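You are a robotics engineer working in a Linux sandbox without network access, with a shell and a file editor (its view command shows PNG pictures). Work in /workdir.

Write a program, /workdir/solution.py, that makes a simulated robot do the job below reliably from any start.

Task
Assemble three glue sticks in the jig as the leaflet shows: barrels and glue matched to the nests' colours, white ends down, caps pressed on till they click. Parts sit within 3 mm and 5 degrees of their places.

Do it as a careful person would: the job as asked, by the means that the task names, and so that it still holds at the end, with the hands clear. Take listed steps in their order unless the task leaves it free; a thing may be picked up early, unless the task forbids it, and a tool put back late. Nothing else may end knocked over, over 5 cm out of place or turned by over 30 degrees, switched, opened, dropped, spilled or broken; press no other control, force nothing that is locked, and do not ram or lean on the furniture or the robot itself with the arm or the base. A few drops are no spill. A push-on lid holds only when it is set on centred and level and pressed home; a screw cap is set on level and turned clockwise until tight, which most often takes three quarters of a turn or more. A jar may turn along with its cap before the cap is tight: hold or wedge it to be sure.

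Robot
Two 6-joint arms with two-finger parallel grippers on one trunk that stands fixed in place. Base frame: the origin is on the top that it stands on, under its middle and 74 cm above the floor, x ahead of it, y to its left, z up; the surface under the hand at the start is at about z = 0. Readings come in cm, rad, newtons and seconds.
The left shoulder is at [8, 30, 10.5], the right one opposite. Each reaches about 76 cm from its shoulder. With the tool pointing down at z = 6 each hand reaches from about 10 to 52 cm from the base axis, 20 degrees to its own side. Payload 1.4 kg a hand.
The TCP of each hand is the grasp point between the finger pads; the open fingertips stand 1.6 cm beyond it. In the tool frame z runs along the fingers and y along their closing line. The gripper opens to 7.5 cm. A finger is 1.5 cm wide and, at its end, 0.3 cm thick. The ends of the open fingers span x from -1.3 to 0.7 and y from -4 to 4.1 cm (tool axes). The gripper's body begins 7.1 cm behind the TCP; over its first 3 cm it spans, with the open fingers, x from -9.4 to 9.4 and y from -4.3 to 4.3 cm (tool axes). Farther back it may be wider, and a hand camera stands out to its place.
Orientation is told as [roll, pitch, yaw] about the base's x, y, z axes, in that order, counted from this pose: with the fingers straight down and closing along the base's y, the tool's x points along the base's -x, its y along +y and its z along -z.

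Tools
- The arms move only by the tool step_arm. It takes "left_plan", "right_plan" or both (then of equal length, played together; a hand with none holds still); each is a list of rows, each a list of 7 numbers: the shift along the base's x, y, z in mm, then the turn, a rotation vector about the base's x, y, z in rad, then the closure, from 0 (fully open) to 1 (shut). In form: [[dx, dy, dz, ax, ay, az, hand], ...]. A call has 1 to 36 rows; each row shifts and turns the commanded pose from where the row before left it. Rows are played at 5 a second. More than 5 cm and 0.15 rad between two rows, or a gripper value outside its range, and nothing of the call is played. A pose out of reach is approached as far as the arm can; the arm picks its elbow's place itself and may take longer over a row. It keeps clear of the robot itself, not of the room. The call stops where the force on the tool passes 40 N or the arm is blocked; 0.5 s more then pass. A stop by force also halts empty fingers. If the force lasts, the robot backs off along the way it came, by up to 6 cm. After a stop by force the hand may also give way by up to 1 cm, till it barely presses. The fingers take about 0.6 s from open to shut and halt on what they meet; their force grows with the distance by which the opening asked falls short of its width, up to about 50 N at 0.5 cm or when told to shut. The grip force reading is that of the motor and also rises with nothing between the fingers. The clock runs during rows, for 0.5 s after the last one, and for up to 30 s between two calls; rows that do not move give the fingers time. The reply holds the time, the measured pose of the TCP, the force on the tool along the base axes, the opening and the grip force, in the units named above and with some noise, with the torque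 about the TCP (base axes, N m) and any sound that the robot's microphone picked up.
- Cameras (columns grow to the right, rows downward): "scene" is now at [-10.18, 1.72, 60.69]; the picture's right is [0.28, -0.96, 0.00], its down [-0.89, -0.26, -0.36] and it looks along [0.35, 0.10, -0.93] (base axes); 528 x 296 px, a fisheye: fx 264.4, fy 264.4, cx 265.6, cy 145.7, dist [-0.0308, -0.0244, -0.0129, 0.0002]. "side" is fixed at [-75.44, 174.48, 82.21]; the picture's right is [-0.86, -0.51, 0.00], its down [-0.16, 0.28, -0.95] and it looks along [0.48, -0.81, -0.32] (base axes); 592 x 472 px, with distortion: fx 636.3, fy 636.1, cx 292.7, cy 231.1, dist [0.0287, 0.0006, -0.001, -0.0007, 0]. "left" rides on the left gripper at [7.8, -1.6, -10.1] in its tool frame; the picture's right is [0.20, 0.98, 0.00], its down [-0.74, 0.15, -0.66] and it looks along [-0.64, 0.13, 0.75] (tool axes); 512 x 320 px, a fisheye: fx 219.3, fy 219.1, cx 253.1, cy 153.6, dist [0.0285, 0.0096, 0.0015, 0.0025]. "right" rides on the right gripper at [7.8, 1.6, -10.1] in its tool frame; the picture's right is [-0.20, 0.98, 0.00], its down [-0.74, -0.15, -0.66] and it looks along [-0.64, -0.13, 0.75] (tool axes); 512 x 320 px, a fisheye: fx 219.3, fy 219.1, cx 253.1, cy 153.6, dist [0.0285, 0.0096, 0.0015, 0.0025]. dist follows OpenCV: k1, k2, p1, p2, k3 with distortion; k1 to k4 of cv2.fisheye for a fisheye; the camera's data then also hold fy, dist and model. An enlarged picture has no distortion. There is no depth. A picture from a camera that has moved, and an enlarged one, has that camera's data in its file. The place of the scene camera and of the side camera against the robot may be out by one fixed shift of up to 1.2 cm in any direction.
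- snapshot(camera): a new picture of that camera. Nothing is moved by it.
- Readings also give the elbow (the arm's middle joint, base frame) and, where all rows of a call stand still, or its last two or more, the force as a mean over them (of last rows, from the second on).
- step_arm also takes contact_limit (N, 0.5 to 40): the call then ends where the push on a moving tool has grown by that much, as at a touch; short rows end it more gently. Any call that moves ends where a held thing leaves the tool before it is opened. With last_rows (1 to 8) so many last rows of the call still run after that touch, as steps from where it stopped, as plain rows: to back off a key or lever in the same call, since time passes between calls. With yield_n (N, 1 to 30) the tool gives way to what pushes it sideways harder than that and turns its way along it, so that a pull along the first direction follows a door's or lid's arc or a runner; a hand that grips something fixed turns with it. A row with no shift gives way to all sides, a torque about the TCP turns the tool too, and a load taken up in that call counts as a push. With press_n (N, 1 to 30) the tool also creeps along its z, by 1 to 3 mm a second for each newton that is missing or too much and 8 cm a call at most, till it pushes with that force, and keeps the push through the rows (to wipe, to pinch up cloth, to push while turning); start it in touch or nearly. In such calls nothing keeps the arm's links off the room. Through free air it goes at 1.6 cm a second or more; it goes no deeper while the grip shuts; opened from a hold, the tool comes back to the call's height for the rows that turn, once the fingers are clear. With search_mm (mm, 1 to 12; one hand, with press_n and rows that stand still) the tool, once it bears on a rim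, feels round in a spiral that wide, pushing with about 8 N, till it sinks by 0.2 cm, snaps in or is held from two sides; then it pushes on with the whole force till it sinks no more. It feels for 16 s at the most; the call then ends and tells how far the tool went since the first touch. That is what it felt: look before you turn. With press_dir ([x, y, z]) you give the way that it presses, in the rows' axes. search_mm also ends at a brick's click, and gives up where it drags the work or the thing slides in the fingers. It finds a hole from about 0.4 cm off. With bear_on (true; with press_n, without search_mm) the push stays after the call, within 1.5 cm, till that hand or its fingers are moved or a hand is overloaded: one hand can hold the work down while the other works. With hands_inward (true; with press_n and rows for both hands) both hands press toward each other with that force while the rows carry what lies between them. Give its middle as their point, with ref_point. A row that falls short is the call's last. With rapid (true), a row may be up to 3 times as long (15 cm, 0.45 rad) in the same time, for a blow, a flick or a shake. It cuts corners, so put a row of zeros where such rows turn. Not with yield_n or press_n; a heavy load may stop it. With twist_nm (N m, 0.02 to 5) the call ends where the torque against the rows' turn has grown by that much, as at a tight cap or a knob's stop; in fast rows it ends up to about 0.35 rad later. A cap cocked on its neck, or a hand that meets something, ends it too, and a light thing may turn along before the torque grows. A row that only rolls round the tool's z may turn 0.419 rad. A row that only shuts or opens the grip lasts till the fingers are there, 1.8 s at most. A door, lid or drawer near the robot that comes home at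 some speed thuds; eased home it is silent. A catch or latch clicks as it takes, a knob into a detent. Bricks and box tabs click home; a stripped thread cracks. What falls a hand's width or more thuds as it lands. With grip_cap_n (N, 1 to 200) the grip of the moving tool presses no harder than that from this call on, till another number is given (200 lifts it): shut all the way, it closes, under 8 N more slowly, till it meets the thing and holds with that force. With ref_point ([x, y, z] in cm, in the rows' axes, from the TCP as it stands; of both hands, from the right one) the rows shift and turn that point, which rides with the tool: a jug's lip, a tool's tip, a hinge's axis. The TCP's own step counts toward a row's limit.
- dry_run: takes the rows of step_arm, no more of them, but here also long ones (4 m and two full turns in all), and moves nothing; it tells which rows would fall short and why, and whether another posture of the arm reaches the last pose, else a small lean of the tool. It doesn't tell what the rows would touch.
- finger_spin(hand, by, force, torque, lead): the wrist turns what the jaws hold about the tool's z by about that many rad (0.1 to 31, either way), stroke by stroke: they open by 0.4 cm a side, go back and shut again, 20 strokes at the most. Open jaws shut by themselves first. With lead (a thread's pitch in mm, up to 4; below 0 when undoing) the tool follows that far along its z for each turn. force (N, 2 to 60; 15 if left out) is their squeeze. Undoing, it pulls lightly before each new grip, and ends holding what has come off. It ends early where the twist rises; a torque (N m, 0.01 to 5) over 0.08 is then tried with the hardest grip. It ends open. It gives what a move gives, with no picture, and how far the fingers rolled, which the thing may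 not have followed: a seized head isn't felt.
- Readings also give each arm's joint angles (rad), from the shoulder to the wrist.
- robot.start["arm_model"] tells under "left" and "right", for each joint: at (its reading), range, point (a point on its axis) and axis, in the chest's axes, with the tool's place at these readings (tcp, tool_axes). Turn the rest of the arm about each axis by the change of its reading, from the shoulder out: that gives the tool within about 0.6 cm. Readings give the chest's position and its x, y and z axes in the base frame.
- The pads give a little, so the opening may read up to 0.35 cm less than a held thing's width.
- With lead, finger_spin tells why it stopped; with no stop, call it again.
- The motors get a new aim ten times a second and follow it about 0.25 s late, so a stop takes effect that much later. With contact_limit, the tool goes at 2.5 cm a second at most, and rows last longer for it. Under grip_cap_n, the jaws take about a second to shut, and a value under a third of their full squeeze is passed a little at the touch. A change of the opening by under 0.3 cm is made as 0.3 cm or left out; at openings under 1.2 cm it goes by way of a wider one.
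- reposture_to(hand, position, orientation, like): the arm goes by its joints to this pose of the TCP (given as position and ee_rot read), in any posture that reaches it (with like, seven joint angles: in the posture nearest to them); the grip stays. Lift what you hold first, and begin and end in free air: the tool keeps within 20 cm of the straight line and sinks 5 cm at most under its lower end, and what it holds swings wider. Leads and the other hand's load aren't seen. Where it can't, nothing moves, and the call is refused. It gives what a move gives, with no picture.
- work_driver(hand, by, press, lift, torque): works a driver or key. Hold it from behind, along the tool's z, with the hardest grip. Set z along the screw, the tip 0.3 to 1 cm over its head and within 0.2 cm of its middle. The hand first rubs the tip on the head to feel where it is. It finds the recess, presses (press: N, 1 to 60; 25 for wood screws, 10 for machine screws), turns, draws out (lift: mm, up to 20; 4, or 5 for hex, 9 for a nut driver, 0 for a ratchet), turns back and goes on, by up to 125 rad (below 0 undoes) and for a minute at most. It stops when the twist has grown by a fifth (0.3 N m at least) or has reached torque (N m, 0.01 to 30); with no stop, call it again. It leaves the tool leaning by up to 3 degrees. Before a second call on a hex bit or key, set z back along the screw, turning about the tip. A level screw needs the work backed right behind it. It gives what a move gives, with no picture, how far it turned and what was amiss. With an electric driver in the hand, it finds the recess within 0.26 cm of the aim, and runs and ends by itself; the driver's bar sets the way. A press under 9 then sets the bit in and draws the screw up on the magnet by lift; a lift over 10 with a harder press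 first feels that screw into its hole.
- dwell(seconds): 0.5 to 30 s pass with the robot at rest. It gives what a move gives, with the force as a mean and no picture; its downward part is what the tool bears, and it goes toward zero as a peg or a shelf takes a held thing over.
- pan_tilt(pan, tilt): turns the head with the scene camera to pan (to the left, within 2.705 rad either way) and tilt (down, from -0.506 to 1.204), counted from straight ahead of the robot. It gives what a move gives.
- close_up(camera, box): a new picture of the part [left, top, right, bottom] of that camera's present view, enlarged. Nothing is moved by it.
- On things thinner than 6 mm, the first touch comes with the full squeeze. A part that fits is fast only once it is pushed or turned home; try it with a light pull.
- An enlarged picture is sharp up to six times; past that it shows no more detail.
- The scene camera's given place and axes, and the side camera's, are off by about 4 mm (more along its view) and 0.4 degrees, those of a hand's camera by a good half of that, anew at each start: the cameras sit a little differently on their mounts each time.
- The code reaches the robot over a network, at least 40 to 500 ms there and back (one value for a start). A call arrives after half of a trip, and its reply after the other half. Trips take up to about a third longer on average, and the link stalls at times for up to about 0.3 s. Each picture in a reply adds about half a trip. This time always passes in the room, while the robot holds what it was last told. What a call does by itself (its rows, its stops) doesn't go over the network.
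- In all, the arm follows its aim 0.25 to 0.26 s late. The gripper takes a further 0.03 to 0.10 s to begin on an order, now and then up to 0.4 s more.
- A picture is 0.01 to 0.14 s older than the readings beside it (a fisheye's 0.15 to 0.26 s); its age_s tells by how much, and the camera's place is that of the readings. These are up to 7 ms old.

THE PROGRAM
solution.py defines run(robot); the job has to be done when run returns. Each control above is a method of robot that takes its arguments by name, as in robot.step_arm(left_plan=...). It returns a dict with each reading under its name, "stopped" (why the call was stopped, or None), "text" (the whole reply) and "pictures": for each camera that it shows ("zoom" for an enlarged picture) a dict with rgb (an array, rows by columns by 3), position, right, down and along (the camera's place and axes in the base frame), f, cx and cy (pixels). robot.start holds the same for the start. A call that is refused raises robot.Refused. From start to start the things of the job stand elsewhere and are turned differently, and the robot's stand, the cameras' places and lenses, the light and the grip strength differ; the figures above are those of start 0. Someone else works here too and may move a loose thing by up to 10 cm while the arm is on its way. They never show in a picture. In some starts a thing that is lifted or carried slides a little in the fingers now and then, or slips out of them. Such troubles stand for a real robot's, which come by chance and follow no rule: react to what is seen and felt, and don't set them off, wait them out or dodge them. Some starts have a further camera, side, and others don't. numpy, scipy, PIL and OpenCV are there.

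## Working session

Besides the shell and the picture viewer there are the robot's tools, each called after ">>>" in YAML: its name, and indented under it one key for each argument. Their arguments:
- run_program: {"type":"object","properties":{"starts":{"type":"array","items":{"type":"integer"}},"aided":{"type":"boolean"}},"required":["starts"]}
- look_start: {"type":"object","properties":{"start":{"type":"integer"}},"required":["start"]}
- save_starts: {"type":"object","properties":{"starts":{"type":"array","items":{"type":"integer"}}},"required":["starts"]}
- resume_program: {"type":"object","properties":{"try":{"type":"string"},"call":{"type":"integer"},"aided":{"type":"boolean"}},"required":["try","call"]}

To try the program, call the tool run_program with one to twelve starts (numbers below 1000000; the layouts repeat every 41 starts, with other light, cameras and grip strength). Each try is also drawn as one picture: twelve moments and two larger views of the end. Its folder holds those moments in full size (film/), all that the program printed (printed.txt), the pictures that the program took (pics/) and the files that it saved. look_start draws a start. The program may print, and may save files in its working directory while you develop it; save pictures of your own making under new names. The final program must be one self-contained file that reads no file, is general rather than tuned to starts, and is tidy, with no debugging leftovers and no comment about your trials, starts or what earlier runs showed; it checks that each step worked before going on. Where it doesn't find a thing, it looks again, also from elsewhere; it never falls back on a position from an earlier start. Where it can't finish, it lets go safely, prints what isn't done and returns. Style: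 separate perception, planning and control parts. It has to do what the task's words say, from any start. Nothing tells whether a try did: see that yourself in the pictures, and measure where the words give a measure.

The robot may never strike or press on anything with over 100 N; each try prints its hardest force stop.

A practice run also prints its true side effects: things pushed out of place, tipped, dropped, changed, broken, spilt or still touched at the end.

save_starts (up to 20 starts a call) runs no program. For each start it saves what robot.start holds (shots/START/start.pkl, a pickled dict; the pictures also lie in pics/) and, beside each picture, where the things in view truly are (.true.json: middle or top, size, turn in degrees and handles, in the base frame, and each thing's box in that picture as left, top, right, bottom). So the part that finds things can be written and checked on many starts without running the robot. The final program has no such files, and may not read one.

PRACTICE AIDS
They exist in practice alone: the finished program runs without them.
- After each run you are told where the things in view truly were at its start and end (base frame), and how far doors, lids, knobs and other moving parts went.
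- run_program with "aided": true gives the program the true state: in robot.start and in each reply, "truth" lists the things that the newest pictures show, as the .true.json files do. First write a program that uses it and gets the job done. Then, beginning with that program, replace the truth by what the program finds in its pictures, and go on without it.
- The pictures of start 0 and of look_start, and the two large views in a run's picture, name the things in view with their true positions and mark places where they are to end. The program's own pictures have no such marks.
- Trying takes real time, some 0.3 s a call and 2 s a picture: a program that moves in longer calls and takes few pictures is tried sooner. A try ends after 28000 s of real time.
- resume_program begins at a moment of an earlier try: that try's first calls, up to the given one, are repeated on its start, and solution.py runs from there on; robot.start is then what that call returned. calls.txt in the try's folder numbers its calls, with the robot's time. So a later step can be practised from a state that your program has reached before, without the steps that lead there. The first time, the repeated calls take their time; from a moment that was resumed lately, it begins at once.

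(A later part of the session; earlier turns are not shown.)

```bash
cd /workdir; cat dev/p2b_survey.py
```

```text
@dataclass
class Part:
    kind: str
    colour: str    # None for a cap
    pose: np.ndarray
    ends_known: bool = True

    def __str__(self):
        return f"{self.colour} {self.kind}" if self.colour else self.kind

    @property
    def key(self):
        return self.kind, self.colour

    @property
    def shape(self):
        return SHAPES[self.kind]

    @property
    def model(self):
        return RoundModel(self.kind, self.colour)

    @property
    def centre(self):
        return origin(self.pose) + self.shape.length / 2 * axis_of(self.pose)

    @property
    def upright(self):
        return abs(axis_of(self.pose)[2]) > 0.95

    @property
    def solid(self):
        return Solid.rod(*carry(self.pose, [(0, 0, 0), (0, 0, self.shape.length)]), 1.02 * self.shape.radius)

    def moved_to(self, pose):
        return replace(self, pose=pose)

    def is_clear_of(self, solids):
        points = carry(self.pose, np.outer(np.linspace(0.2, 0.8, 4) * self.shape.length, UP))
        return all(solid.distance(points).min() > 0.5 * self.shape.radius for solid in solids)

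    def tipped(self, angle):
        """The lying part with one end raised."""
        tipping = motion(np.r_[self.shape.length / 2 * abs(np.sin(angle)) * UP, angle * self.pose[:3, 1]], self.centre)
        return self.moved_to(tipping @ self.pose)

    def look_alikes(self):
        """The poses that a rough search may have taken for this one: a cap is much the same from all sides."""
        if self.kind != "cap":
            return [self] if self.upright else [self, self.tipped(0.25), self.tipped(-0.25)]
        axes = [UP, *unit(heading(np.arange(6) * np.pi / 3) + 1.8 * UP), *heading(np.arange(6) * np.pi / 6)]
        return [self.moved_to(axial_pose(self.centre - self.shape.length / 2 * axis, axis)) for axis in axes]

    def read_ends(self, view, blinds):
        """A cap has the same outline either way round: turns the pose round if the end in view demands it."""
        if self.kind == "cap":
            reverse = self.pose @ make_pose(self.shape.length * UP, turn(np.pi * EY))
            near, far = sorted((self.pose, reverse), key=lambda end: norm(origin(end) - view.eye))
            is_open = cap_end_is_open(view, near, blinds)
            if is_open is not None:
                self.pose, self.ends_known = near if is_open else far, True

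    def guess(self, across, height, tilt, yaw=0.0):
        """The part near where it is, with these sigmas; a lying part may also be turned by `yaw`."""
        turns = tilt * self.pose[:3, :2].T if self.upright else [4 * tilt * self.pose[:3, 1], (tilt + yaw) * UP]
        return Guess(self.pose, np.diag([across, across, height]), turns, self.centre)

    def leaning_guess(self):
        return Guess(self.pose, 0.4 * np.eye(3), 0.15 * self.pose[:3, :2].T, self.centre)


def grid(*ranges):
    return np.stack(np.meshgrid(*(np.arange(*r) for r in ranges), indexing="ij"), -1).reshape(-1, len(ranges))


def level_poses(places):
    """Poses on the bench from rows of x, y and yaw."""
    return make_pose(places * [1, 1, 0], turn(places * UP))


def level_frame(point, direction):
    """The pose on the bench under a point, with x along a direction."""
    return level_poses(np.array([*point[:2], np.arctan2(direction[1], direction[0])]))


def rate_poses(view, model, poses, blinds):
    """Likeness of many poses; only the best of them are checked for what hides them."""
    scores = np.concatenate([likeness(view, model, chunk) for chunk in np.array_split(poses, len(poses) // 2000 + 1)])
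    best = np.argsort(-scores)[:600]
    scores = likeness(view, model, poses[best], blinds)
    order = np.argsort(-scores)
    return poses[best][order], scores[order]


def find_fixture(view, model, places, blinds):
    """The best level pose of a large thing, from a grid of places, and its likeness."""
    poses, _ = rate_poses(view, model, level_poses(places), blinds)
    guess = Guess(poses[0], [EX, EY], [0.05 * UP])
    pose = guess.at(search(view, model, guess, blinds))
    return pose, float(likeness(view, model, pose, blinds))


def white_gains(colours):
    """The gains that take the tint out of the nearly grey ones among some colours."""
    colours = np.reshape(colours, (-1, 3)).astype(float)
    colours = colours[(colours.max(1) < 245) & (colours.min(1) > 45)]
    tints, tint = colours / colours.mean(1, keepdims=True), np.ones(3)
    for reach in (0.2, 0.12, 0.08, 0.06):
        greyish = (norm(tints - tint) < reach) & (tints[:, 1] < 1.04)
        tint = np.median(tints[greyish], 0) if greyish.sum() > 3 else tint
    return 1 / tint


def plate_colours(view, jig):
    return view.colour_at(view.project(carry(jig, JigModel.plate_points()))[None])


def likely_jigs(view, blinds):
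    """The best pose of the jig for each order of its labels, the likeliest first."""
    places = grid((16, 44, 0.9), (-40, 40, 0.9), (-0.4, 0.45, 0.1))
    found = [find_fixture(view, JigModel(order), places, blinds) for order in itertools.permutations(HUES)]
    return [pose for pose, _ in sorted(found, key=lambda pair: -pair[1])]


def read_labels(view, jig):
    """The colour of each nest's label."""
    pixels = [view.project(carry(jig, JigModel.label_points(nest))) for nest in JigModel.NESTS]
    return max(itertools.permutations(HUES),
               key=lambda order: sum(view.tone_at(at, TONE[colour]).sum() for at, colour in zip(pixels, order)))


def resting_poses(view, kind, colour, spots, blinds):
    """Standing and lying poses at those spots of the bench where the part's tone shows."""
    shape, poses = SHAPES[kind], []
    ends, yaws = ([UP], np.arange(12) * np.pi / 12) if kind == "cap" else ([UP, -UP], np.arange(24) * np.pi / 12)
    for axes, height in ((np.array(ends), 0.3 + shape.length / 2), (heading(yaws), shape.bed + shape.radius)):
        centres = np.c_[spots, np.full(len(spots), height)]
        offsets = 0.6 * shape.radius * view.pose[:3, :2].T
        tone = np.mean([view.tone_at(view.project(centres + sign * offset), TONE[colour or "dark"])
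                        for offset in offsets for sign in (-1, 1)], 0)
        centres = centres[tone > 0.45]
        centres = centres[view.shows(centres, blinds)]
        poses.append(axial_pose(centres[:, None] - shape.length / 2 * axes, axes).reshape(-1, 4, 4))
    return poses


def likely_parts(view, kind, colour, spots, blinds, count):
    """The likeliest few standing and lying parts of a kind, at different places, the best first."""
    rated = []
    for poses in filter(len, resting_poses(view, kind, colour, spots, blinds)):
        parts = []
        for pose, score in zip(*rate_poses(view, RoundModel(kind, colour), poses, blinds)):
            part = Part(kind, colour, pose, ends_known=kind != "cap")
            if score < 0.25 or len(parts) == count:
                break
            if all(norm(part.centre - other.centre) > 2.5 for _, other in parts) and part.is_clear_of(blinds):
                parts.append((score, part))
        rated += parts
    return [part for _, part in sorted(rated, key=lambda pair: -pair[0])]


@dataclass
class Candidate:
    part: Part
    view: View
    merit: float


def best_of(candidates):
    return max(candidates, key=lambda candidate: candidate.merit, default=Candidate(None, None, 0))


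class Survey:
    """One look at the bench with the head camera, and the close-ups that it takes."""
    CLEAR, ENOUGH = 1.12, 0.85    # merits of a sighting

    def __init__(self, camera, bench, robot_solids):
        self.camera, self.bench, self.robot_solids = camera, bench, robot_solids
        self.whole, self.close_ups = camera.whole(), []

    def blinds(self, *without):
        return self.robot_solids + self.bench.solids(*without)

    def close_up(self, point):
        for view in self.close_ups:
            if view.lens.covers(view.project(point), 0.17 * view.lens.size[0]):
                return view
        self.close_ups.append(self.camera.close_up(self.whole.pose, [point], 13))
        return self.close_ups[-1]

    def contradicts(self, part):
        """Whether the place of a part is in view, but the part is not there."""
        points, _, weights = part.model.probes(part.pose, self.whole.eye)
        if self.whole.shows(points[weights > 0], self.blinds(part)).mean() < 0.4:
            return False
        nearby = make_pose(grid((-0.3, 0.4, 0.3), (-0.3, 0.4, 0.3), (0, 1))) @ part.pose
        return likeness(self.whole, part.model, nearby, self.blinds(part)).max() < 0.3

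    def examine(self, view, part, guess, doubt):
        """Fits a part to a close-up; `doubt` counts against it."""
        blinds = self.blinds()
        seen = locate(view, part.model, guess, blinds, thorough=False)
        part = part.moved_to(seen.pose)
        if not (seen.sure and seen.likeness > 0.4 and part.is_clear_of(blinds)):
            return Candidate(part, view, min(seen.merit / 2, 0.5))
        part.read_ends(view, blinds)
        return Candidate(part, view, seen.merit - doubt - 0.12 * self.bench.misses_near(part))

    def candidates(self, kind, colour):
        """Sightings of such a part among what is not explained yet: at rest on the bench, then leaning on something."""
        blinds, level = self.blinds(), []
        for rough in likely_parts(self.whole, kind, colour, self.bench.spots(0.8), blinds, 5):
            view = self.close_up(rough.centre)
            if not any(view is other.view for other in level):
                for part in likely_parts(view, kind, colour, self.bench.spots(0.5), blinds, 2):
                    guess = part.guess(0.4, 0.2 if part.upright else 0.8 * part.shape.bed, 0.012, 0.12)
                    level.append(self.examine(view, part, guess, 0.15 * (part.upright == (kind == "barrel"))))
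                yield best_of(level)
        for rough in sorted(level, key=lambda candidate: -candidate.merit)[:5]:
            yield best_of(self.examine(rough.view, part, part.leaning_guess(), 0.1) for part in rough.part.look_alikes())

    def find(self, kind, colour):
        best = best_of([])
        for candidate in self.candidates(kind, colour):
            best = best_of([best, candidate])
            if best.merit > self.CLEAR:
                break
        return best

    def update(self):
        """Strikes off the parts that are gone and looks for those that are missing, the clearest first."""
        bench = self.bench
        bench.loose = [part for part in bench.loose if not self.contradicts(part)]
        while bench.missing():
            doubtful, before = [], len(bench.loose)
            for kind, colour in bench.missing():
                candidate = self.find(kind, colour)
                if candidate.merit > self.CLEAR:
                    bench.add(candidate.part)
                elif candidate.merit > self.ENOUGH:
                    doubtful.append(candidate)
            if len(bench.loose) == before:
                if not doubtful:
                    return
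                bench.add(best_of(doubtful).part)


class Bench:
    """What is known of the things on the bench."""
    SEATS = {"barrel": JigModel.FLOOR, "core": 3.4, "cap": 10.05}    # heights of the parts' lower ends when home
    POLE = Solid.rod(np.zeros(3), np.array([-12.0, 0, 62]), 5.7)   # carries the head
    POLE_FOOT = Solid.rod(np.zeros(3), np.array([-5.0, 0, 26]), 5.5)
    REACH = 56    # from an arm's base

    def __init__(self, jig, model, arm_bases):
        self.jig, self.jig_model, self.arm_bases, self.leaflet = jig, model, np.array(arm_bases), None
        self.nests = {colour: carry(jig, [nest * EY])[0] for colour, nest in zip(model.colours, JigModel.NESTS)}
        self.nest_solids = [Solid.rod(nest, nest + JigModel.RIM * UP, JigModel.RADIUS) for nest in self.nests.values()]
        self.plate = Solid.box(jig, JigModel.PLATE_X, (-14.5, 14.5), (0, JigModel.FLOOR))
        self.loose, self.not_found, self.placed, self.holders = [], [], {}, {}

    def seated(self, kind, colour):
        """A part as it sits in the finished stick of that colour."""
        return Part(kind, None if kind == "cap" else colour, make_pose(self.nests[colour] + self.SEATS[kind] * UP))

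    def is_home(self, part, colour):
        return norm(part.centre - self.seated(part.kind, colour).centre) < 0.6

    def place(self, kind, colour):
        self.placed[kind, colour] = self.seated(kind, colour)

    def stick(self, colour):
        """The parts that are home in a stick."""
        return [self.placed[kind, colour] for kind in KINDS if (kind, colour) in self.placed]

    def sits_on(self, part, colour):
        return part.upright and norm((part.centre - self.nests[colour])[:2]) < 1.0

    def loose_for(self, kind, colour):
        """The parts that may go into a stick; one that already sits on it comes before all others."""
        parts = [part for part in self.loose if part.kind == kind and part.colour in (colour, None)]
        return [part for part in parts if self.sits_on(part, colour)] or parts

    def spots(self, step):
        """Places on the bench that an arm may reach."""
        spots = grid((-8, 64, step), (-76, 76, step))
        return spots[norm(spots[:, None] - self.arm_bases[:, :2]).min(1) < self.REACH]

    def missing(self):
        """Kind and colour of each part that is neither in place nor known to be lying about."""
        wanted = [self.seated(*step).key for step in itertools.product(KINDS, self.nests) if step not in self.placed]
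        for part in self.loose:
            wanted.remove(part.key)
        return wanted

    def misses_near(self, part):
        """How often a hand has looked for such a part at this place in vain."""
        return sum(other.key == part.key and norm(other.centre - part.centre) < 1.2 for other in self.not_found)

    def add(self, part):
        """Notes a loose part, with the cradle under a raised barrel and the tray around three parts in a row."""
        self.loose.append(part)
        if part.kind == "barrel" and not part.upright and part.centre[2] > 2.15:
            frame = level_frame(origin(part.pose), axis_of(part.pose))
            rail_and_pegs = ((-3.25, 3.25), (0, 1.0)), ((-2.15, -1.7), (0, 2.45)), ((1.7, 2.15), (0, 2.45))
            blocks = [Solid.box(frame, (x - 0.35, x + 0.35), ys, zs) for x in (1.6, 7.4) for ys, zs in rail_and_pegs]
            self.holders.setdefault(str(part), blocks)
        row = np.array([other.centre for other in self.loose if other.kind == part.kind and other.upright])
        if len(row) == 3:
            _, spreads, ways = np.linalg.svd((row - row.mean(0)) * [1, 1, 0])
            if 7.5 < spreads[0] < 9.5 and spreads[1] < 0.8:
                frame = level_frame(row.mean(0), ways[0])
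                rims = [((-10, 10), side * np.array([3.6, 4])) for side in (-1, 1)]
                rims += [(side * np.array([9.6, 10]), (-4, 4)) for side in (-1, 1)]
                self.holders[part.kind] = [Solid.box(frame, xs, ys, (0, 1.2)) for xs, ys in rims]

    def remove(self, part):
        self.loose = [other for other in self.loose if other is not part]

    def seen_in_seat(self, view, kind, colour, blinds, shift=np.zeros(3)):
        """The part as a view shows it in or on its stick, or None; `shift` is the view's known error."""
        part = self.seated(kind, colour)
        guess = part.moved_to(make_pose(shift) @ part.pose).guess(0.15, 0.4, 0.015)
        seen = locate(view, part.model, guess, blinds + self.solids(self.placed.get((kind, colour))))
        needed = 0.75 if kind == "core" else 0.55    # the rim of an empty barrel is much like a core's
        return part.moved_to(make_pose(-shift) @ seen.pose) if seen.sure and seen.support > needed else None

    def fixtures(self):
        leaflet = [] if self.leaflet is None else [LeafletModel().solid(self.leaflet)]
        return [*leaflet, *self.nest_solids]

    def solids(self, *without):
        """Everything that stands up from the bench, but for some parts."""
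        parts = [part for part in [*self.loose, *self.placed.values()] if not any(part is other for other in without)]
        return self.fixtures() + [part.solid for part in parts]

    def obstacles(self, *without):
        return [self.POLE, self.plate, *itertools.chain(*self.holders.values()), *self.solids(*without)]

    def free_spots(self, view, blinds):
        """Places near the jig where the picture shows bare bench all around."""
        spots = carry(self.jig, grid((-16, 13, 4), (-36, 45, 4), (0, 1)))
        around = spots[:, None] + np.vstack([radius * heading(np.arange(12) * np.pi / 6) for radius in (2, 4.5, 7)])
        bare = view.tone_at(view.project(around), TONE["bench"]) * view.shows(around, blinds)
        return spots[bare.mean(1) > 0.9]
```

```bash
cd /workdir; cat dev/p3_plan.py
```

```text
# ======================================================================================
# Planning
# ======================================================================================

FULL_OPENING = 7.5
LIFT = 5.0                # height from which a grasp is approached and to which a hand withdraws
JOINT_MARGIN = 0.1


def signed_angle(axis, start, end):
    """The turn about an axis that takes one vector as near as possible to another."""
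    along = np.sum(start * axis, -1) * np.sum(end * axis, -1)
    return np.arctan2(np.cross(start, end) @ axis, np.sum(start * end, -1) - along)


def spun(axis, angles, vectors):
    return (turn(np.multiply.outer(angles, axis)) @ vectors[..., None])[..., 0]


class Chain:
    """Kinematics of an arm with a base joint, three parallel pitch joints, a yaw and a roll joint."""
    STIFFNESS = np.array([8000, 8000, 8000, 1000, 1000, 1000])    # N cm per rad
    LEAST_BEND = 0.15    # of the elbow: once straight, it may come back on the wrong side

    def __init__(self, start, side):
        model, chest = start["arm_model"][side], np.array(start["chest position"])
        self.used = [i for i, (low, high) in enumerate(model["range"]) if high > low]
        self.home, self.limits, self.axes = (np.array(model[key], float)[self.used] for key in ("at", "range", "axis"))
        self.axes = unit(self.axes)
        self.points = np.array(model["point"])[self.used] + chest
        self.home_tool = make_pose(model["tcp"] + chest, nearest_rotation(np.transpose(model["tool_axes"])))
        self.wrist = self.points[4] + self.axes[4] * (self.axes[4] @ (self.points[5] - self.points[4]))
        self.straight = self.home[2] - signed_angle(self.axes[1], *np.diff(self.points[1:4], axis=0))

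    def links(self, joints):
        """For each joint the motion, from the start posture, of the link that follows it."""
        motions, total = [], np.eye(4)
        for i, (axis, point) in enumerate(zip(self.axes, self.points)):
            rotation = turn(np.multiply.outer(joints[..., i] - self.home[i], axis))
            total = total @ make_pose(point - rotation @ point, rotation)
            motions.append(total)
        return motions

    def tool(self, joints):
        return self.links(joints)[-1] @ self.home_tool

    def joints_for(self, poses):
        """Closed-form inverse kinematics; a pose beyond reach gives a stretched elbow."""
        base, pitch, _, _, yaw, roll = self.axes
        foot, shoulder, elbow, hinge = self.points[:4]
        move = poses @ inverse(self.home_tool)
        wrist = carry(move, [self.wrist])[..., 0, :] - foot
        d_base = signed_angle(base, self.wrist - foot, wrist)
        pointing, sideways = (spun(base, -d_base, move[..., :3, :3] @ axis) for axis in (roll, yaw))
        d_pitch = signed_angle(pitch, roll, pointing)
        d_yaw = signed_angle(yaw, roll, spun(pitch, -d_pitch, pointing))
        d_roll = signed_angle(roll, yaw, spun(yaw, -d_yaw, spun(pitch, -d_pitch, sideways)))
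        span = foot + spun(base, -d_base, wrist) + spun(pitch, d_pitch, hinge - self.wrist) - shoulder
        upper, fore = elbow - shoulder, hinge - elbow
        cosine = (norm(span) ** 2 - upper @ upper - fore @ fore) / (2 * norm(upper) * norm(fore))
        d_elbow = self.straight + np.arccos(np.clip(cosine, -1, 1)) - self.home[2]
        d_shoulder = signed_angle(pitch, upper + spun(pitch, d_elbow, fore), span)
        joints = self.home + np.stack([d_base, d_shoulder, d_elbow, d_pitch - d_shoulder - d_elbow, d_yaw, d_roll], -1)
        middle = self.limits.mean(1)
        return middle + (joints - middle + np.pi) % (2 * np.pi) - np.pi

    def margin(self, joints):
        """Distance from the joint limits and from the stretched elbow."""
        limits = np.minimum(joints - self.limits[:, 0], self.limits[:, 1] - joints).min(-1)
        return np.minimum(limits, joints[..., 2] - self.straight - self.LEAST_BEND)

    def bent(self, joints, least):
        """The posture with the elbow bent by at least so much, and the hand drawn straight back for it."""
        more = np.maximum(self.straight + least - joints[..., 2:3], 0)
        return joints + more * [0, -0.5, 1, -0.5, 0, 0]

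    def within_reach(self, poses):
        """The poses, drawn back towards the shoulder where they would straighten the elbow."""
        joints = self.joints_for(poses)
        too_far = joints[..., 2, None] < self.straight + self.LEAST_BEND
        places = np.where(too_far, origin(self.tool(self.bent(joints, self.LEAST_BEND))), origin(poses))
        return make_pose(places, poses[..., :3, :3])


class Calibration:
    """Where a hand and its camera truly are, learned from the camera's sightings of the jig."""
    SIGMAS = np.array([0.035] * 6 + [0.012] * 6           # joint offsets and their slopes
                      + [0.7, 0.7, 0.2] + [0.003] * 3     # place of the arm
                      + [0.17] * 3 + [0.005] * 3)         # seat of the camera
    FLOOR = np.diag([0.05] * 3 + [0.002] * 3) ** 2        # what the model does not explain

    def __init__(self, chain):
        self.chain, self.sightings = chain, []
        self.values, self.covariance = np.zeros(len(self.SIGMAS)), np.diag(self.SIGMAS ** 2)

    def _terms(self, values, joints):
        offsets = values[:6] + values[6:12] * (joints - self.chain.home)
        return offsets, motion(values[12:18], self.chain.points[0]), motion(values[18:], np.zeros(3))

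    def correction(self, joints, values=None):
        """The motion from the hand's pose as read to its true pose."""
        offsets, place, _ = self._terms(self.values if values is None else values, joints)
        return place @ self.chain.tool(joints + offsets) @ inverse(self.chain.tool(joints))

    def camera(self, joints, as_read, values=None):
        values = self.values if values is None else values
        return self.correction(joints, values) @ as_read @ self._terms(values, joints)[2]

    def links(self, joints):
        offsets, place, _ = self._terms(self.values, joints)
        return [place @ link for link in self.chain.links(joints + offsets)]

    def joints_for(self, poses):
        """The joint readings at which the hand truly has these poses."""
        joints = self.chain.joints_for(inverse(motion(self.values[12:18], self.chain.points[0])) @ poses)
        return joints - self._terms(self.values, joints - self.values[:6])[0]

    def lead_for(self, joints, point, force):
        """How far each joint's aim has to lead for the soft arm to exert a force at a point."""
        torques = [np.sum(np.cross(point - carry(link, [at])[..., 0, :], force) * (link[..., :3, :3] @ axis), -1)
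                   for link, at, axis in zip(self.links(joints), self.chain.points, self.chain.axes)]
        return np.stack(torques, -1) / self.chain.STIFFNESS

    def add(self, joints, as_read, seen, covariance):
        weight = np.linalg.cholesky(np.linalg.inv(covariance + self.FLOOR)).T
        self.sightings.append((joints, as_read, seen, weight))
        joints, as_read, seen, weights = map(np.array, zip(*self.sightings))

        def residuals(sigmas):
            miss = twist_between(self.camera(joints, as_read, sigmas * self.SIGMAS), seen)
            return np.concatenate([(weights @ miss[..., None]).ravel(), sigmas])

        fit = least_squares(residuals, self.values / self.SIGMAS, loss="soft_l1", f_scale=2.5, max_nfev=8)
        self.values = fit.x * self.SIGMAS
        self.covariance = np.linalg.inv(fit.jac.T @ fit.jac) * np.outer(self.SIGMAS, self.SIGMAS)


class Body:
    """An arm's shape: balls for keeping clear of things, solids for what it hides and obstructs."""
    # Balls of one finger as (x, distance from its inner face, z, radius) in the tool frame.
    FINGER = np.array([(0.3, 0.15, 1.3, 0.35), (-0.3, 0.15, 1.1, 0.35), (0.3, 0.4, 0.0, 0.5), (-1.3, 0.4, -0.1, 0.5),
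                       (0.1, 0.7, -1.5, 0.8), (-2.2, 0.7, -1.5, 0.8), (-0.2, 1.2, -3.3, 1.3), (-3.6, 1.2, -3.5, 1.3),
                       (-0.7, 1.9, -5.5, 2.2), (-4.3, 1.9, -5.7, 2.2), (-7.9, 1.9, -6.2, 2.2)])
    HAND = np.array([(x, y, -7.6, 2.0) for x in (-8.2, -4.4, -0.4) for y in (-4.2, 0, 4.2)]
                    + [(-4.4, 0, -10, 3.8), (-4.4, 0, -13.5, 3.8), (-8, 0, -10, 2.5)])
    FINGER_CORNERS = np.array([(0.85, 0, 1.65), (0.85, 0.35, 1.65), (-0.4, 0, 1.65), (-0.4, 0.35, 1.65),
                               (0.9, 0, -6), (0.9, 3.4, -5.5), (0.9, 3.4, -6.5), (-8.5, 0, -6), (-8.5, 3.4, -6)])

    def __init__(self, calibration, camera_in_tool):
        self.calibration, self.camera_in_tool, chain = calibration, camera_in_tool, calibration.chain
        foot, shoulder, elbow, hinge, yaw_point, _ = chain.points
        housing = camera_in_tool[:3, 3] - 1.5 * axis_of(camera_in_tool)
        stalk = np.linspace((0, 0, -12.7), housing, 5)[:-1]
        self.hand = np.vstack([self.HAND, np.c_[stalk, np.full(4, 1.3)], [*housing, 2.2]])
        motor = chain.wrist + 1.65 * (yaw_point - chain.wrist)
        self.limbs = [(1, shoulder, elbow, 5.0), (2, elbow, hinge, 5.5), (3, chain.wrist, motor, 5.0)]
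        self.pedestal = Solid.rod(foot * [1, 1, 0], shoulder * UP + foot * [1, 1, 0] + 3 * UP, 6.0)
        self.mount = Solid.box(make_pose(foot * [1, 1, 0]), (-3.7, 3.7), (-10.1, 10.1), (0, 2.0))

    def fingers(self, tool, opening):
        return [Solid(carry(tool, (self.FINGER_CORNERS + opening / 2 * EY) * [1, side, 1])) for side in (-1, 1)]

    def solids(self, joints, opening):
        links = self.calibration.links(joints)
        tool = links[-1] @ self.calibration.chain.home_tool
        limbs = [Solid.rod(*carry(links[link], [start - 3 * unit(end - start), end + 3 * unit(end - start)]), radius)
                 for link, start, end, radius in self.limbs]
        return [*limbs, Solid.box(tool, (-9.5, 1), (-6.5, 6.5), (-9, -6)), *self.fingers(tool, opening),
                Solid.rod(*carry(tool, [(-4.4, 0, -8), (-4.4, 0, -17)]), 3.3),
                Solid.rod(*carry(tool, self.hand[[-5, -1], :3]), 1.4)]

    def clearance(self, joints, obstacles, openings, load=(), headroom=None):
        """The least distance of the arm from the bench, the obstacles and itself.

        `load` are held balls; `headroom` is kept free under them and under the fingers.
        """
        links = self.calibration.links(joints)
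        finger = np.vstack([self.FINGER + [0, opening / 2, 0, 0] for opening in np.atleast_1d(openings)])
        balls = np.vstack([self.hand, finger, finger * [1, -1, 1, 1], np.reshape(load, (-1, 4))])
        centres, radii = [carry(links[-1] @ self.calibration.chain.home_tool, balls[:, :3])], [balls[:, 3]]
        for link, start, end, radius in self.limbs:
            centres.append(carry(links[link], np.linspace(start, end, int(norm(end - start) / 6) + 2)[link == 1:]))
            radii.append(np.full(centres[-1].shape[-2], radius))
        shoulder, elbow = np.moveaxis(carry(links[1], self.limbs[0][1:3]), -2, 0)[..., None, :]
        outer, outer_radii = np.concatenate([centres[0], centres[3]], -2), np.concatenate([radii[0], radii[3]])
        share = np.clip(np.sum((outer - shoulder) * unit(elbow - shoulder), -1) / norm(elbow - shoulder), 0, 1)
        own = np.minimum(norm(outer - shoulder - share[..., None] * (elbow - shoulder)) - self.limbs[0][3],
                         np.minimum(self.pedestal.distance(outer), self.mount.distance(outer))) - outer_radii
        if headroom is not None:
            centres.append(centres[0][..., len(self.hand):, :] - np.multiply.outer(headroom, UP)[..., None, :])
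            radii.append(radii[0][len(self.hand):])
        centres, radii = np.concatenate(centres, -2), np.concatenate(radii)
        gaps = centres[..., 2] - radii
        for solid in obstacles:
            near = ((centres > solid.low - 9) & (centres < solid.high + 9)).all(-1)
            gaps[near] = np.minimum(gaps[near], solid.distance(centres[near]) - np.broadcast_to(radii, near.shape)[near])
        return np.minimum(gaps.min(-1), own.min(-1))


def tool_rotation(azimuth, tilt):
    """Fingers leaning from straight down towards an azimuth, closing level, camera underneath."""
    return (turn(np.multiply.outer(azimuth, UP)) @ turn(np.multiply.outer(tilt, -EY))) @ np.diag([-1.0, 1.0, -1.0])


def load_balls(shape, in_tool):
    levels = np.linspace(0.6 * shape.radius, shape.length - 0.6 * shape.radius, int(shape.length / 1.5) + 1)
    return np.c_[carry(in_tool, np.outer(levels, UP)), np.full(len(levels), 1.1 * shape.radius)]


def plan_path(body, start, goal, obstacles, opening, load, wanted, headroom, random):
    """Joint waypoints from start to goal on a lazily checked roadmap, or None.

    The wanted clearance and headroom are asked for more and more as the hand gets aside of the two ends.
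    """
    chain = body.calibration.chain

    def clearance(joints, headroom=None):
        wrist = carry(chain.links(joints)[-1], [chain.wrist])[..., 0, :] - chain.points[0]
        ahead = spun(chain.axes[0], joints[..., 0] - chain.home[0], unit((chain.wrist - chain.points[0]) * [1, 1, 0]))
        return np.minimum(body.clearance(joints, obstacles, opening, load, headroom), np.sum(wrist * ahead, -1) - 5)

    ends = np.array([start, goal])
    end_gaps, end_poses = clearance(ends), chain.tool(ends)

    def free(joints):
        ways = twist_between(end_poses, chain.tool(joints)[:, None])
        aside, turned = norm(ways[..., :2]), norm(ways[..., 3:])
        needed = np.minimum(wanted, (end_gaps - 0.25 + wanted * (0.08 * aside + turned)).min(1))
        return clearance(joints, np.clip(0.7 * aside.min(1) - 0.5, 0, headroom)) >= needed

    lifted = [chain.joints_for(raised(end_poses, height) @ make_pose(rotation=turn(lean * EY)))
              for height in (4, 9, 15) for lean in (0, -0.3, -0.6)]
    along = start + random.uniform(-0.15, 1.15, (260, 1)).clip(0, 1) * (goal - start)
    nodes = np.vstack([*lifted, along + random.normal(0, 1, (260, 6)) * random.uniform(0.1, 0.6, (260, 1))])
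    nodes = nodes[chain.margin(nodes) > JOINT_MARGIN]
    nodes = np.vstack([ends, nodes[free(nodes)][:70]])
    lengths = norm((nodes[:, None] - nodes) * [1.5, 1.5, 1.2, 0.8, 0.8, 0.5]) + 0.15
    checked = set()
    for _ in range(400):
        previous = dijkstra(lengths, directed=False, indices=1, return_predecessors=True)[1]
        if previous[0] < 0:
            return None
        route = [0]
        while route[-1] != 1:
            route.append(previous[route[-1]])
        for a, b in zip(route, route[1:]):
            if (a, b) not in checked:
                if not free(np.linspace(nodes[a], nodes[b], int(lengths[a, b] / 0.035) + 2)).all():
                    lengths[a, b] = lengths[b, a] = 0
                    break
                checked.add((a, b))
        else:
            return nodes[route[1:]]
    return None


@dataclass(frozen=True)
class Handling:
    """How a kind of part is gripped and put in."""
    heights: tuple        # grasp points along the axis, the best first
    tilt: float           # best angle between the fingers and the part's axis
    opening: float        # of the fingers around it
    force: float          # of the grip, N
    mouth: float          # height of the rim that it goes into or over
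    gaps: tuple           # heights above that rim at which it is lined up
    depth: float          # how far the hand takes it in
    rise: float           # how far the hand comes straight down, and goes up again


HANDLING = {
    "barrel": Handling((5.2, 4.4, 6.2, 3.4), 0.9, 5.0, 25, JigModel.RIM, (1.6, 0.5), 1.5, 5.0),
    "core": Handling((5.9, 7.2, 4.4, 2.6), 0.55, 4.6, 18, JigModel.FLOOR + 10.4, (1.6, 0.5), 3.0, 5.5),
    "cap": Handling((2.3, 1.7, 0.8), 0.3, 5.4, 32, JigModel.FLOOR + 10.4, (2.4, 0.5), 1.55, 4.5),
}
TILTS = np.radians(np.arange(-175, 181, 5))
SPINS = make_pose(rotation=turn(np.outer(np.radians(np.arange(0, 360, 10)), UP)))


@dataclass
class Transfer:
    """One way to take a part for putting it somewhere; the poses are the hand's."""
    side: str
    cost: float
    above: np.ndarray
    grasp: np.ndarray
    opening: float
    stage: np.ndarray = None    # where the part is set down if it needs a new grip on its way
    tip: float = 0.0            # how far it is tipped then


def posture_cost(body, poses, obstacles, openings):
    """Cost of hand poses: small with room to spare, high with hardly any, infinite with none."""
    joints = body.calibration.joints_for(poses)
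    margin, cost = body.calibration.chain.margin(joints), np.full(poses.shape[:-2], np.inf)
    usable = margin > 0.03
    if usable.any():
        gap, margin = body.clearance(joints[usable], obstacles, openings), margin[usable]
        tight = (gap < 0.1) | (margin < JOINT_MARGIN)
        cost[usable] = np.where(gap > -0.15, 2 * ramp(gap, 1.6, 0) ** 2 + 2 * ramp(margin, 0.4, 0) ** 2 + 8 * tight, np.inf)
    return cost


def can_press(body, joints, point, forces):
    """For each force and each posture, whether the arm can aim far enough to press down so hard at a point."""
    chain = body.calibration.chain
    aims = joints + np.multiply.outer(forces, body.calibration.lead_for(joints, point, -UP))
    lead = twist_between(chain.tool(joints), chain.tool(aims))
    return ((norm(lead[..., :3]) < 11.8) & (norm(lead[..., 3:]) < 0.43) & (chain.margin(aims) > 0)
            & (body.clearance(aims, [], 2 * SHAPES["cap"].radius) > -1.2))


def stance_options(body, poses, obstacles, part, opening, in_jig):
    """Cost of each hand pose at a part, and the pose from which the hand comes down to it."""
    handling, slant = HANDLING[part.kind], np.abs(poses[..., 2, 1])
    tried = (slant < 0.3) & (angle_between(axis_of(poses), -UP) < (1.9 if in_jig else 1.25))
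    cost, above = np.full(slant.shape, np.inf), poses.copy()
    cost[tried] = posture_cost(body, poses[tried], obstacles, (opening, 2 * part.shape.radius))
    usable = np.isfinite(cost)
    if usable.any():
        over_top = np.maximum(LIFT, part.solid.high[2] + 3.0 - poses[usable][:, 2, 3])
        rise, leans = (handling.rise, [0.0]) if in_jig else (over_top, [0.0, -0.17, -0.34])    # a lean eases the wrist
        ways = [[raised(poses[usable], share * rise) @ make_pose(rotation=turn(share * lean * EY)) for share in (0.5, 1)]
                for lean in leans]
        costs = np.array([0.4 * sum(posture_cost(body, stop, obstacles, opening) for stop in way) + abs(lean)
                          for lean, way in zip(leans, ways)])
        cost[usable] += costs.min(0)
        if in_jig and part.kind == "cap":
            joints = body.calibration.joints_for(poses[usable])
            cost[usable] += 0.5 * (~can_press(body, joints, part.centre, np.arange(20, 41, 4))).sum(0)
        above[usable] = np.array([way[1] for way in ways])[costs.argmin(0), np.arange(usable.sum())]
    outward = unit((origin(poses) - body.calibration.chain.points[0]) * [1, 1, 0])
    return cost + 6 * slant + (1.5 if in_jig else 0.2) * np.sum(poses[..., :3, 1] * outward, -1) ** 2, above


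def spins_of(pose):
    """A round part's pose, turned about its axis in steps."""
    return axial_pose(origin(pose), axis_of(pose)) @ SPINS


def grips(kind):
    """Hand poses (height, tilt) in a part's frame; a flat grip is shallow, to spare the fingertips."""
    points = np.array(HANDLING[kind].heights)[:, None, None] * UP - np.outer(np.sin(TILTS) ** 3, EX) * 0.7
    return make_pose(points, tool_rotation(np.zeros_like(TILTS), TILTS))


class GripTable:
    """For each arm and each grip of a part, the best way for the hand to stand and what it costs.

    Snug grips are for tight places: the fingers open only a little, and one of them may roll a lying part aside.
    """

    def __init__(self, bodies, part, obstacles, in_jig=False, snug=False):
        self.bodies, self.part, self.obstacles = bodies, part, obstacles
        handling, rows = HANDLING[part.kind], []
        self.opening = 2 * part.shape.radius + 0.9 if snug else handling.opening
        asides = np.array([0, -0.85, 0.85] if snug and not part.upright else [0])
        poses = spins_of(part.pose) @ grips(part.kind)[:, :, None]
        poses = np.concatenate([poses @ make_pose(aside * EY) for aside in asides], 2)
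        for side, body in bodies.items():
            cost, above = stance_options(body, poses, obstacles[side], part, self.opening, in_jig)
            cost += 2 * snug + 2 * np.abs(asides).repeat(len(SPINS))
            best = (*np.indices(cost.shape[:2]), cost.argmin(-1))
            rows.append((cost[best], poses[best], above[best]))
        self.cost, self.poses, self.above = map(np.array, zip(*rows))
        self.cost += 0.2 * np.arange(len(handling.heights))[:, None] + in_jig * 1.5 * np.abs(TILTS - handling.tilt)

    def cheapest(self, further_cost=0.0):
        total = self.cost + further_cost
        best = np.unravel_index(total.argmin(), total.shape)
        return Transfer(list(self.bodies)[best[0]], total[best], self.above[best], self.poses[best], self.opening)

    def transfer_to(self, target):
        """The cheapest transfer from this pose of the part to another."""
        return self.cheapest(target.cost)

    def end_view(self):
        """The approach on which a hand's camera gets a good look at one end of the part."""
        eyes = origin(self.above @ np.array([body.camera_in_tool for body in self.bodies.values()])[:, None, None])
        return self.cheapest(30 * ramp(np.abs(unit(eyes - self.part.centre) @ axis_of(self.part.pose)), 0.7, 0.3))


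def staging_poses(part, spots, bases):
    """Poses in which a part may rest on the bench between two grips, at a few well spread spots."""
    chosen, shape = [], part.shape
    for spot in sorted(spots, key=lambda spot: min(abs(norm((spot - base)[:2]) - 24) for base in bases)):
        if len(chosen) < 8 and all(norm(spot - other) > 7 for other in chosen):
            chosen.append(spot)
    for spot in chosen:
        yield make_pose(spot)
        for axis in heading(np.arange(8) * np.pi / 4):
            yield axial_pose(spot + shape.radius * UP - shape.length / 2 * axis, axis)


def plan_relay(source, target, spots):
    """The best way to set a part down for a new grip, as the cost of both legs and the first leg.

    A cap may be let go a little tipped, which helps to turn it over.
    """
    bodies, part, obstacles, best = source.bodies, source.part, source.obstacles, (np.inf, None)
    for pose in staging_poses(part, spots, [body.calibration.chain.points[0] for body in bodies.values()]):
        resting = part.moved_to(pose)
        stage = GripTable(bodies, resting, obstacles)
        onward = stage.transfer_to(target).cost
        for tip in (0, 0.25, -0.25) if part.kind == "cap" and not resting.upright else (0,):
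            further = onward + 4 * abs(tip)
            if further < best[0]:
                first = source.transfer_to(GripTable(bodies, resting.tipped(tip), obstacles) if tip else stage)
                if first.cost + further < best[0]:
                    best = first.cost + further, replace(first, stage=pose, tip=tip)
    return best


def plan_transfer(sources, target, spots):
    """The best of some grip tables for reaching a target, and its transfer: straight there, or to a new grip."""
    source = min(sources, key=lambda table: table.transfer_to(target).cost)
    transfer = source.transfer_to(target)
    if transfer.cost > 4.5:
        easiest = min(sources, key=lambda table: table.cost.min())
        cost, first = plan_relay(easiest, target, spots)
        if cost + 1.5 < transfer.cost:
            return easiest, first
    return source, transfer


def plan_views(body, jig, obstacles, count=3):
    """Postures, unlike each other, in which the hand camera sees the jig from its long side."""
    places = grid((-20, 1, 4), (-24, 25, 4), (17, 26, 4))
    rotations = tool_rotation(*grid((-1.2, 1.3, 0.3), (0.15, 1.0, 0.2)).T)
    poses = make_pose(carry(jig, places)[:, None], rotations).reshape(-1, 4, 4)
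    sight = carry(inverse(poses @ body.camera_in_tool), [origin(jig)])[:, 0]
    along_jig = np.abs(unit(origin(poses @ body.camera_in_tool) - origin(jig)) @ jig[:3, 1])
    framed = (angle_between(sight, np.array([0, -0.27, 1])) < 0.22) & (norm(sight) < 36) & (along_jig < 0.62)
    joints, along_jig = body.calibration.joints_for(poses[framed]), along_jig[framed]
    usable = (body.calibration.chain.margin(joints) > 0.2) & (body.clearance(joints, obstacles, FULL_OPENING) > 4)
    joints, merit, views = joints[usable], -along_jig[usable], []
    while len(views) < min(count, len(joints)):
        views.append(joints[merit.argmax()])
        merit = norm(joints[:, None] - views).min(1) - 0.7 * along_jig[usable]
    return views
```

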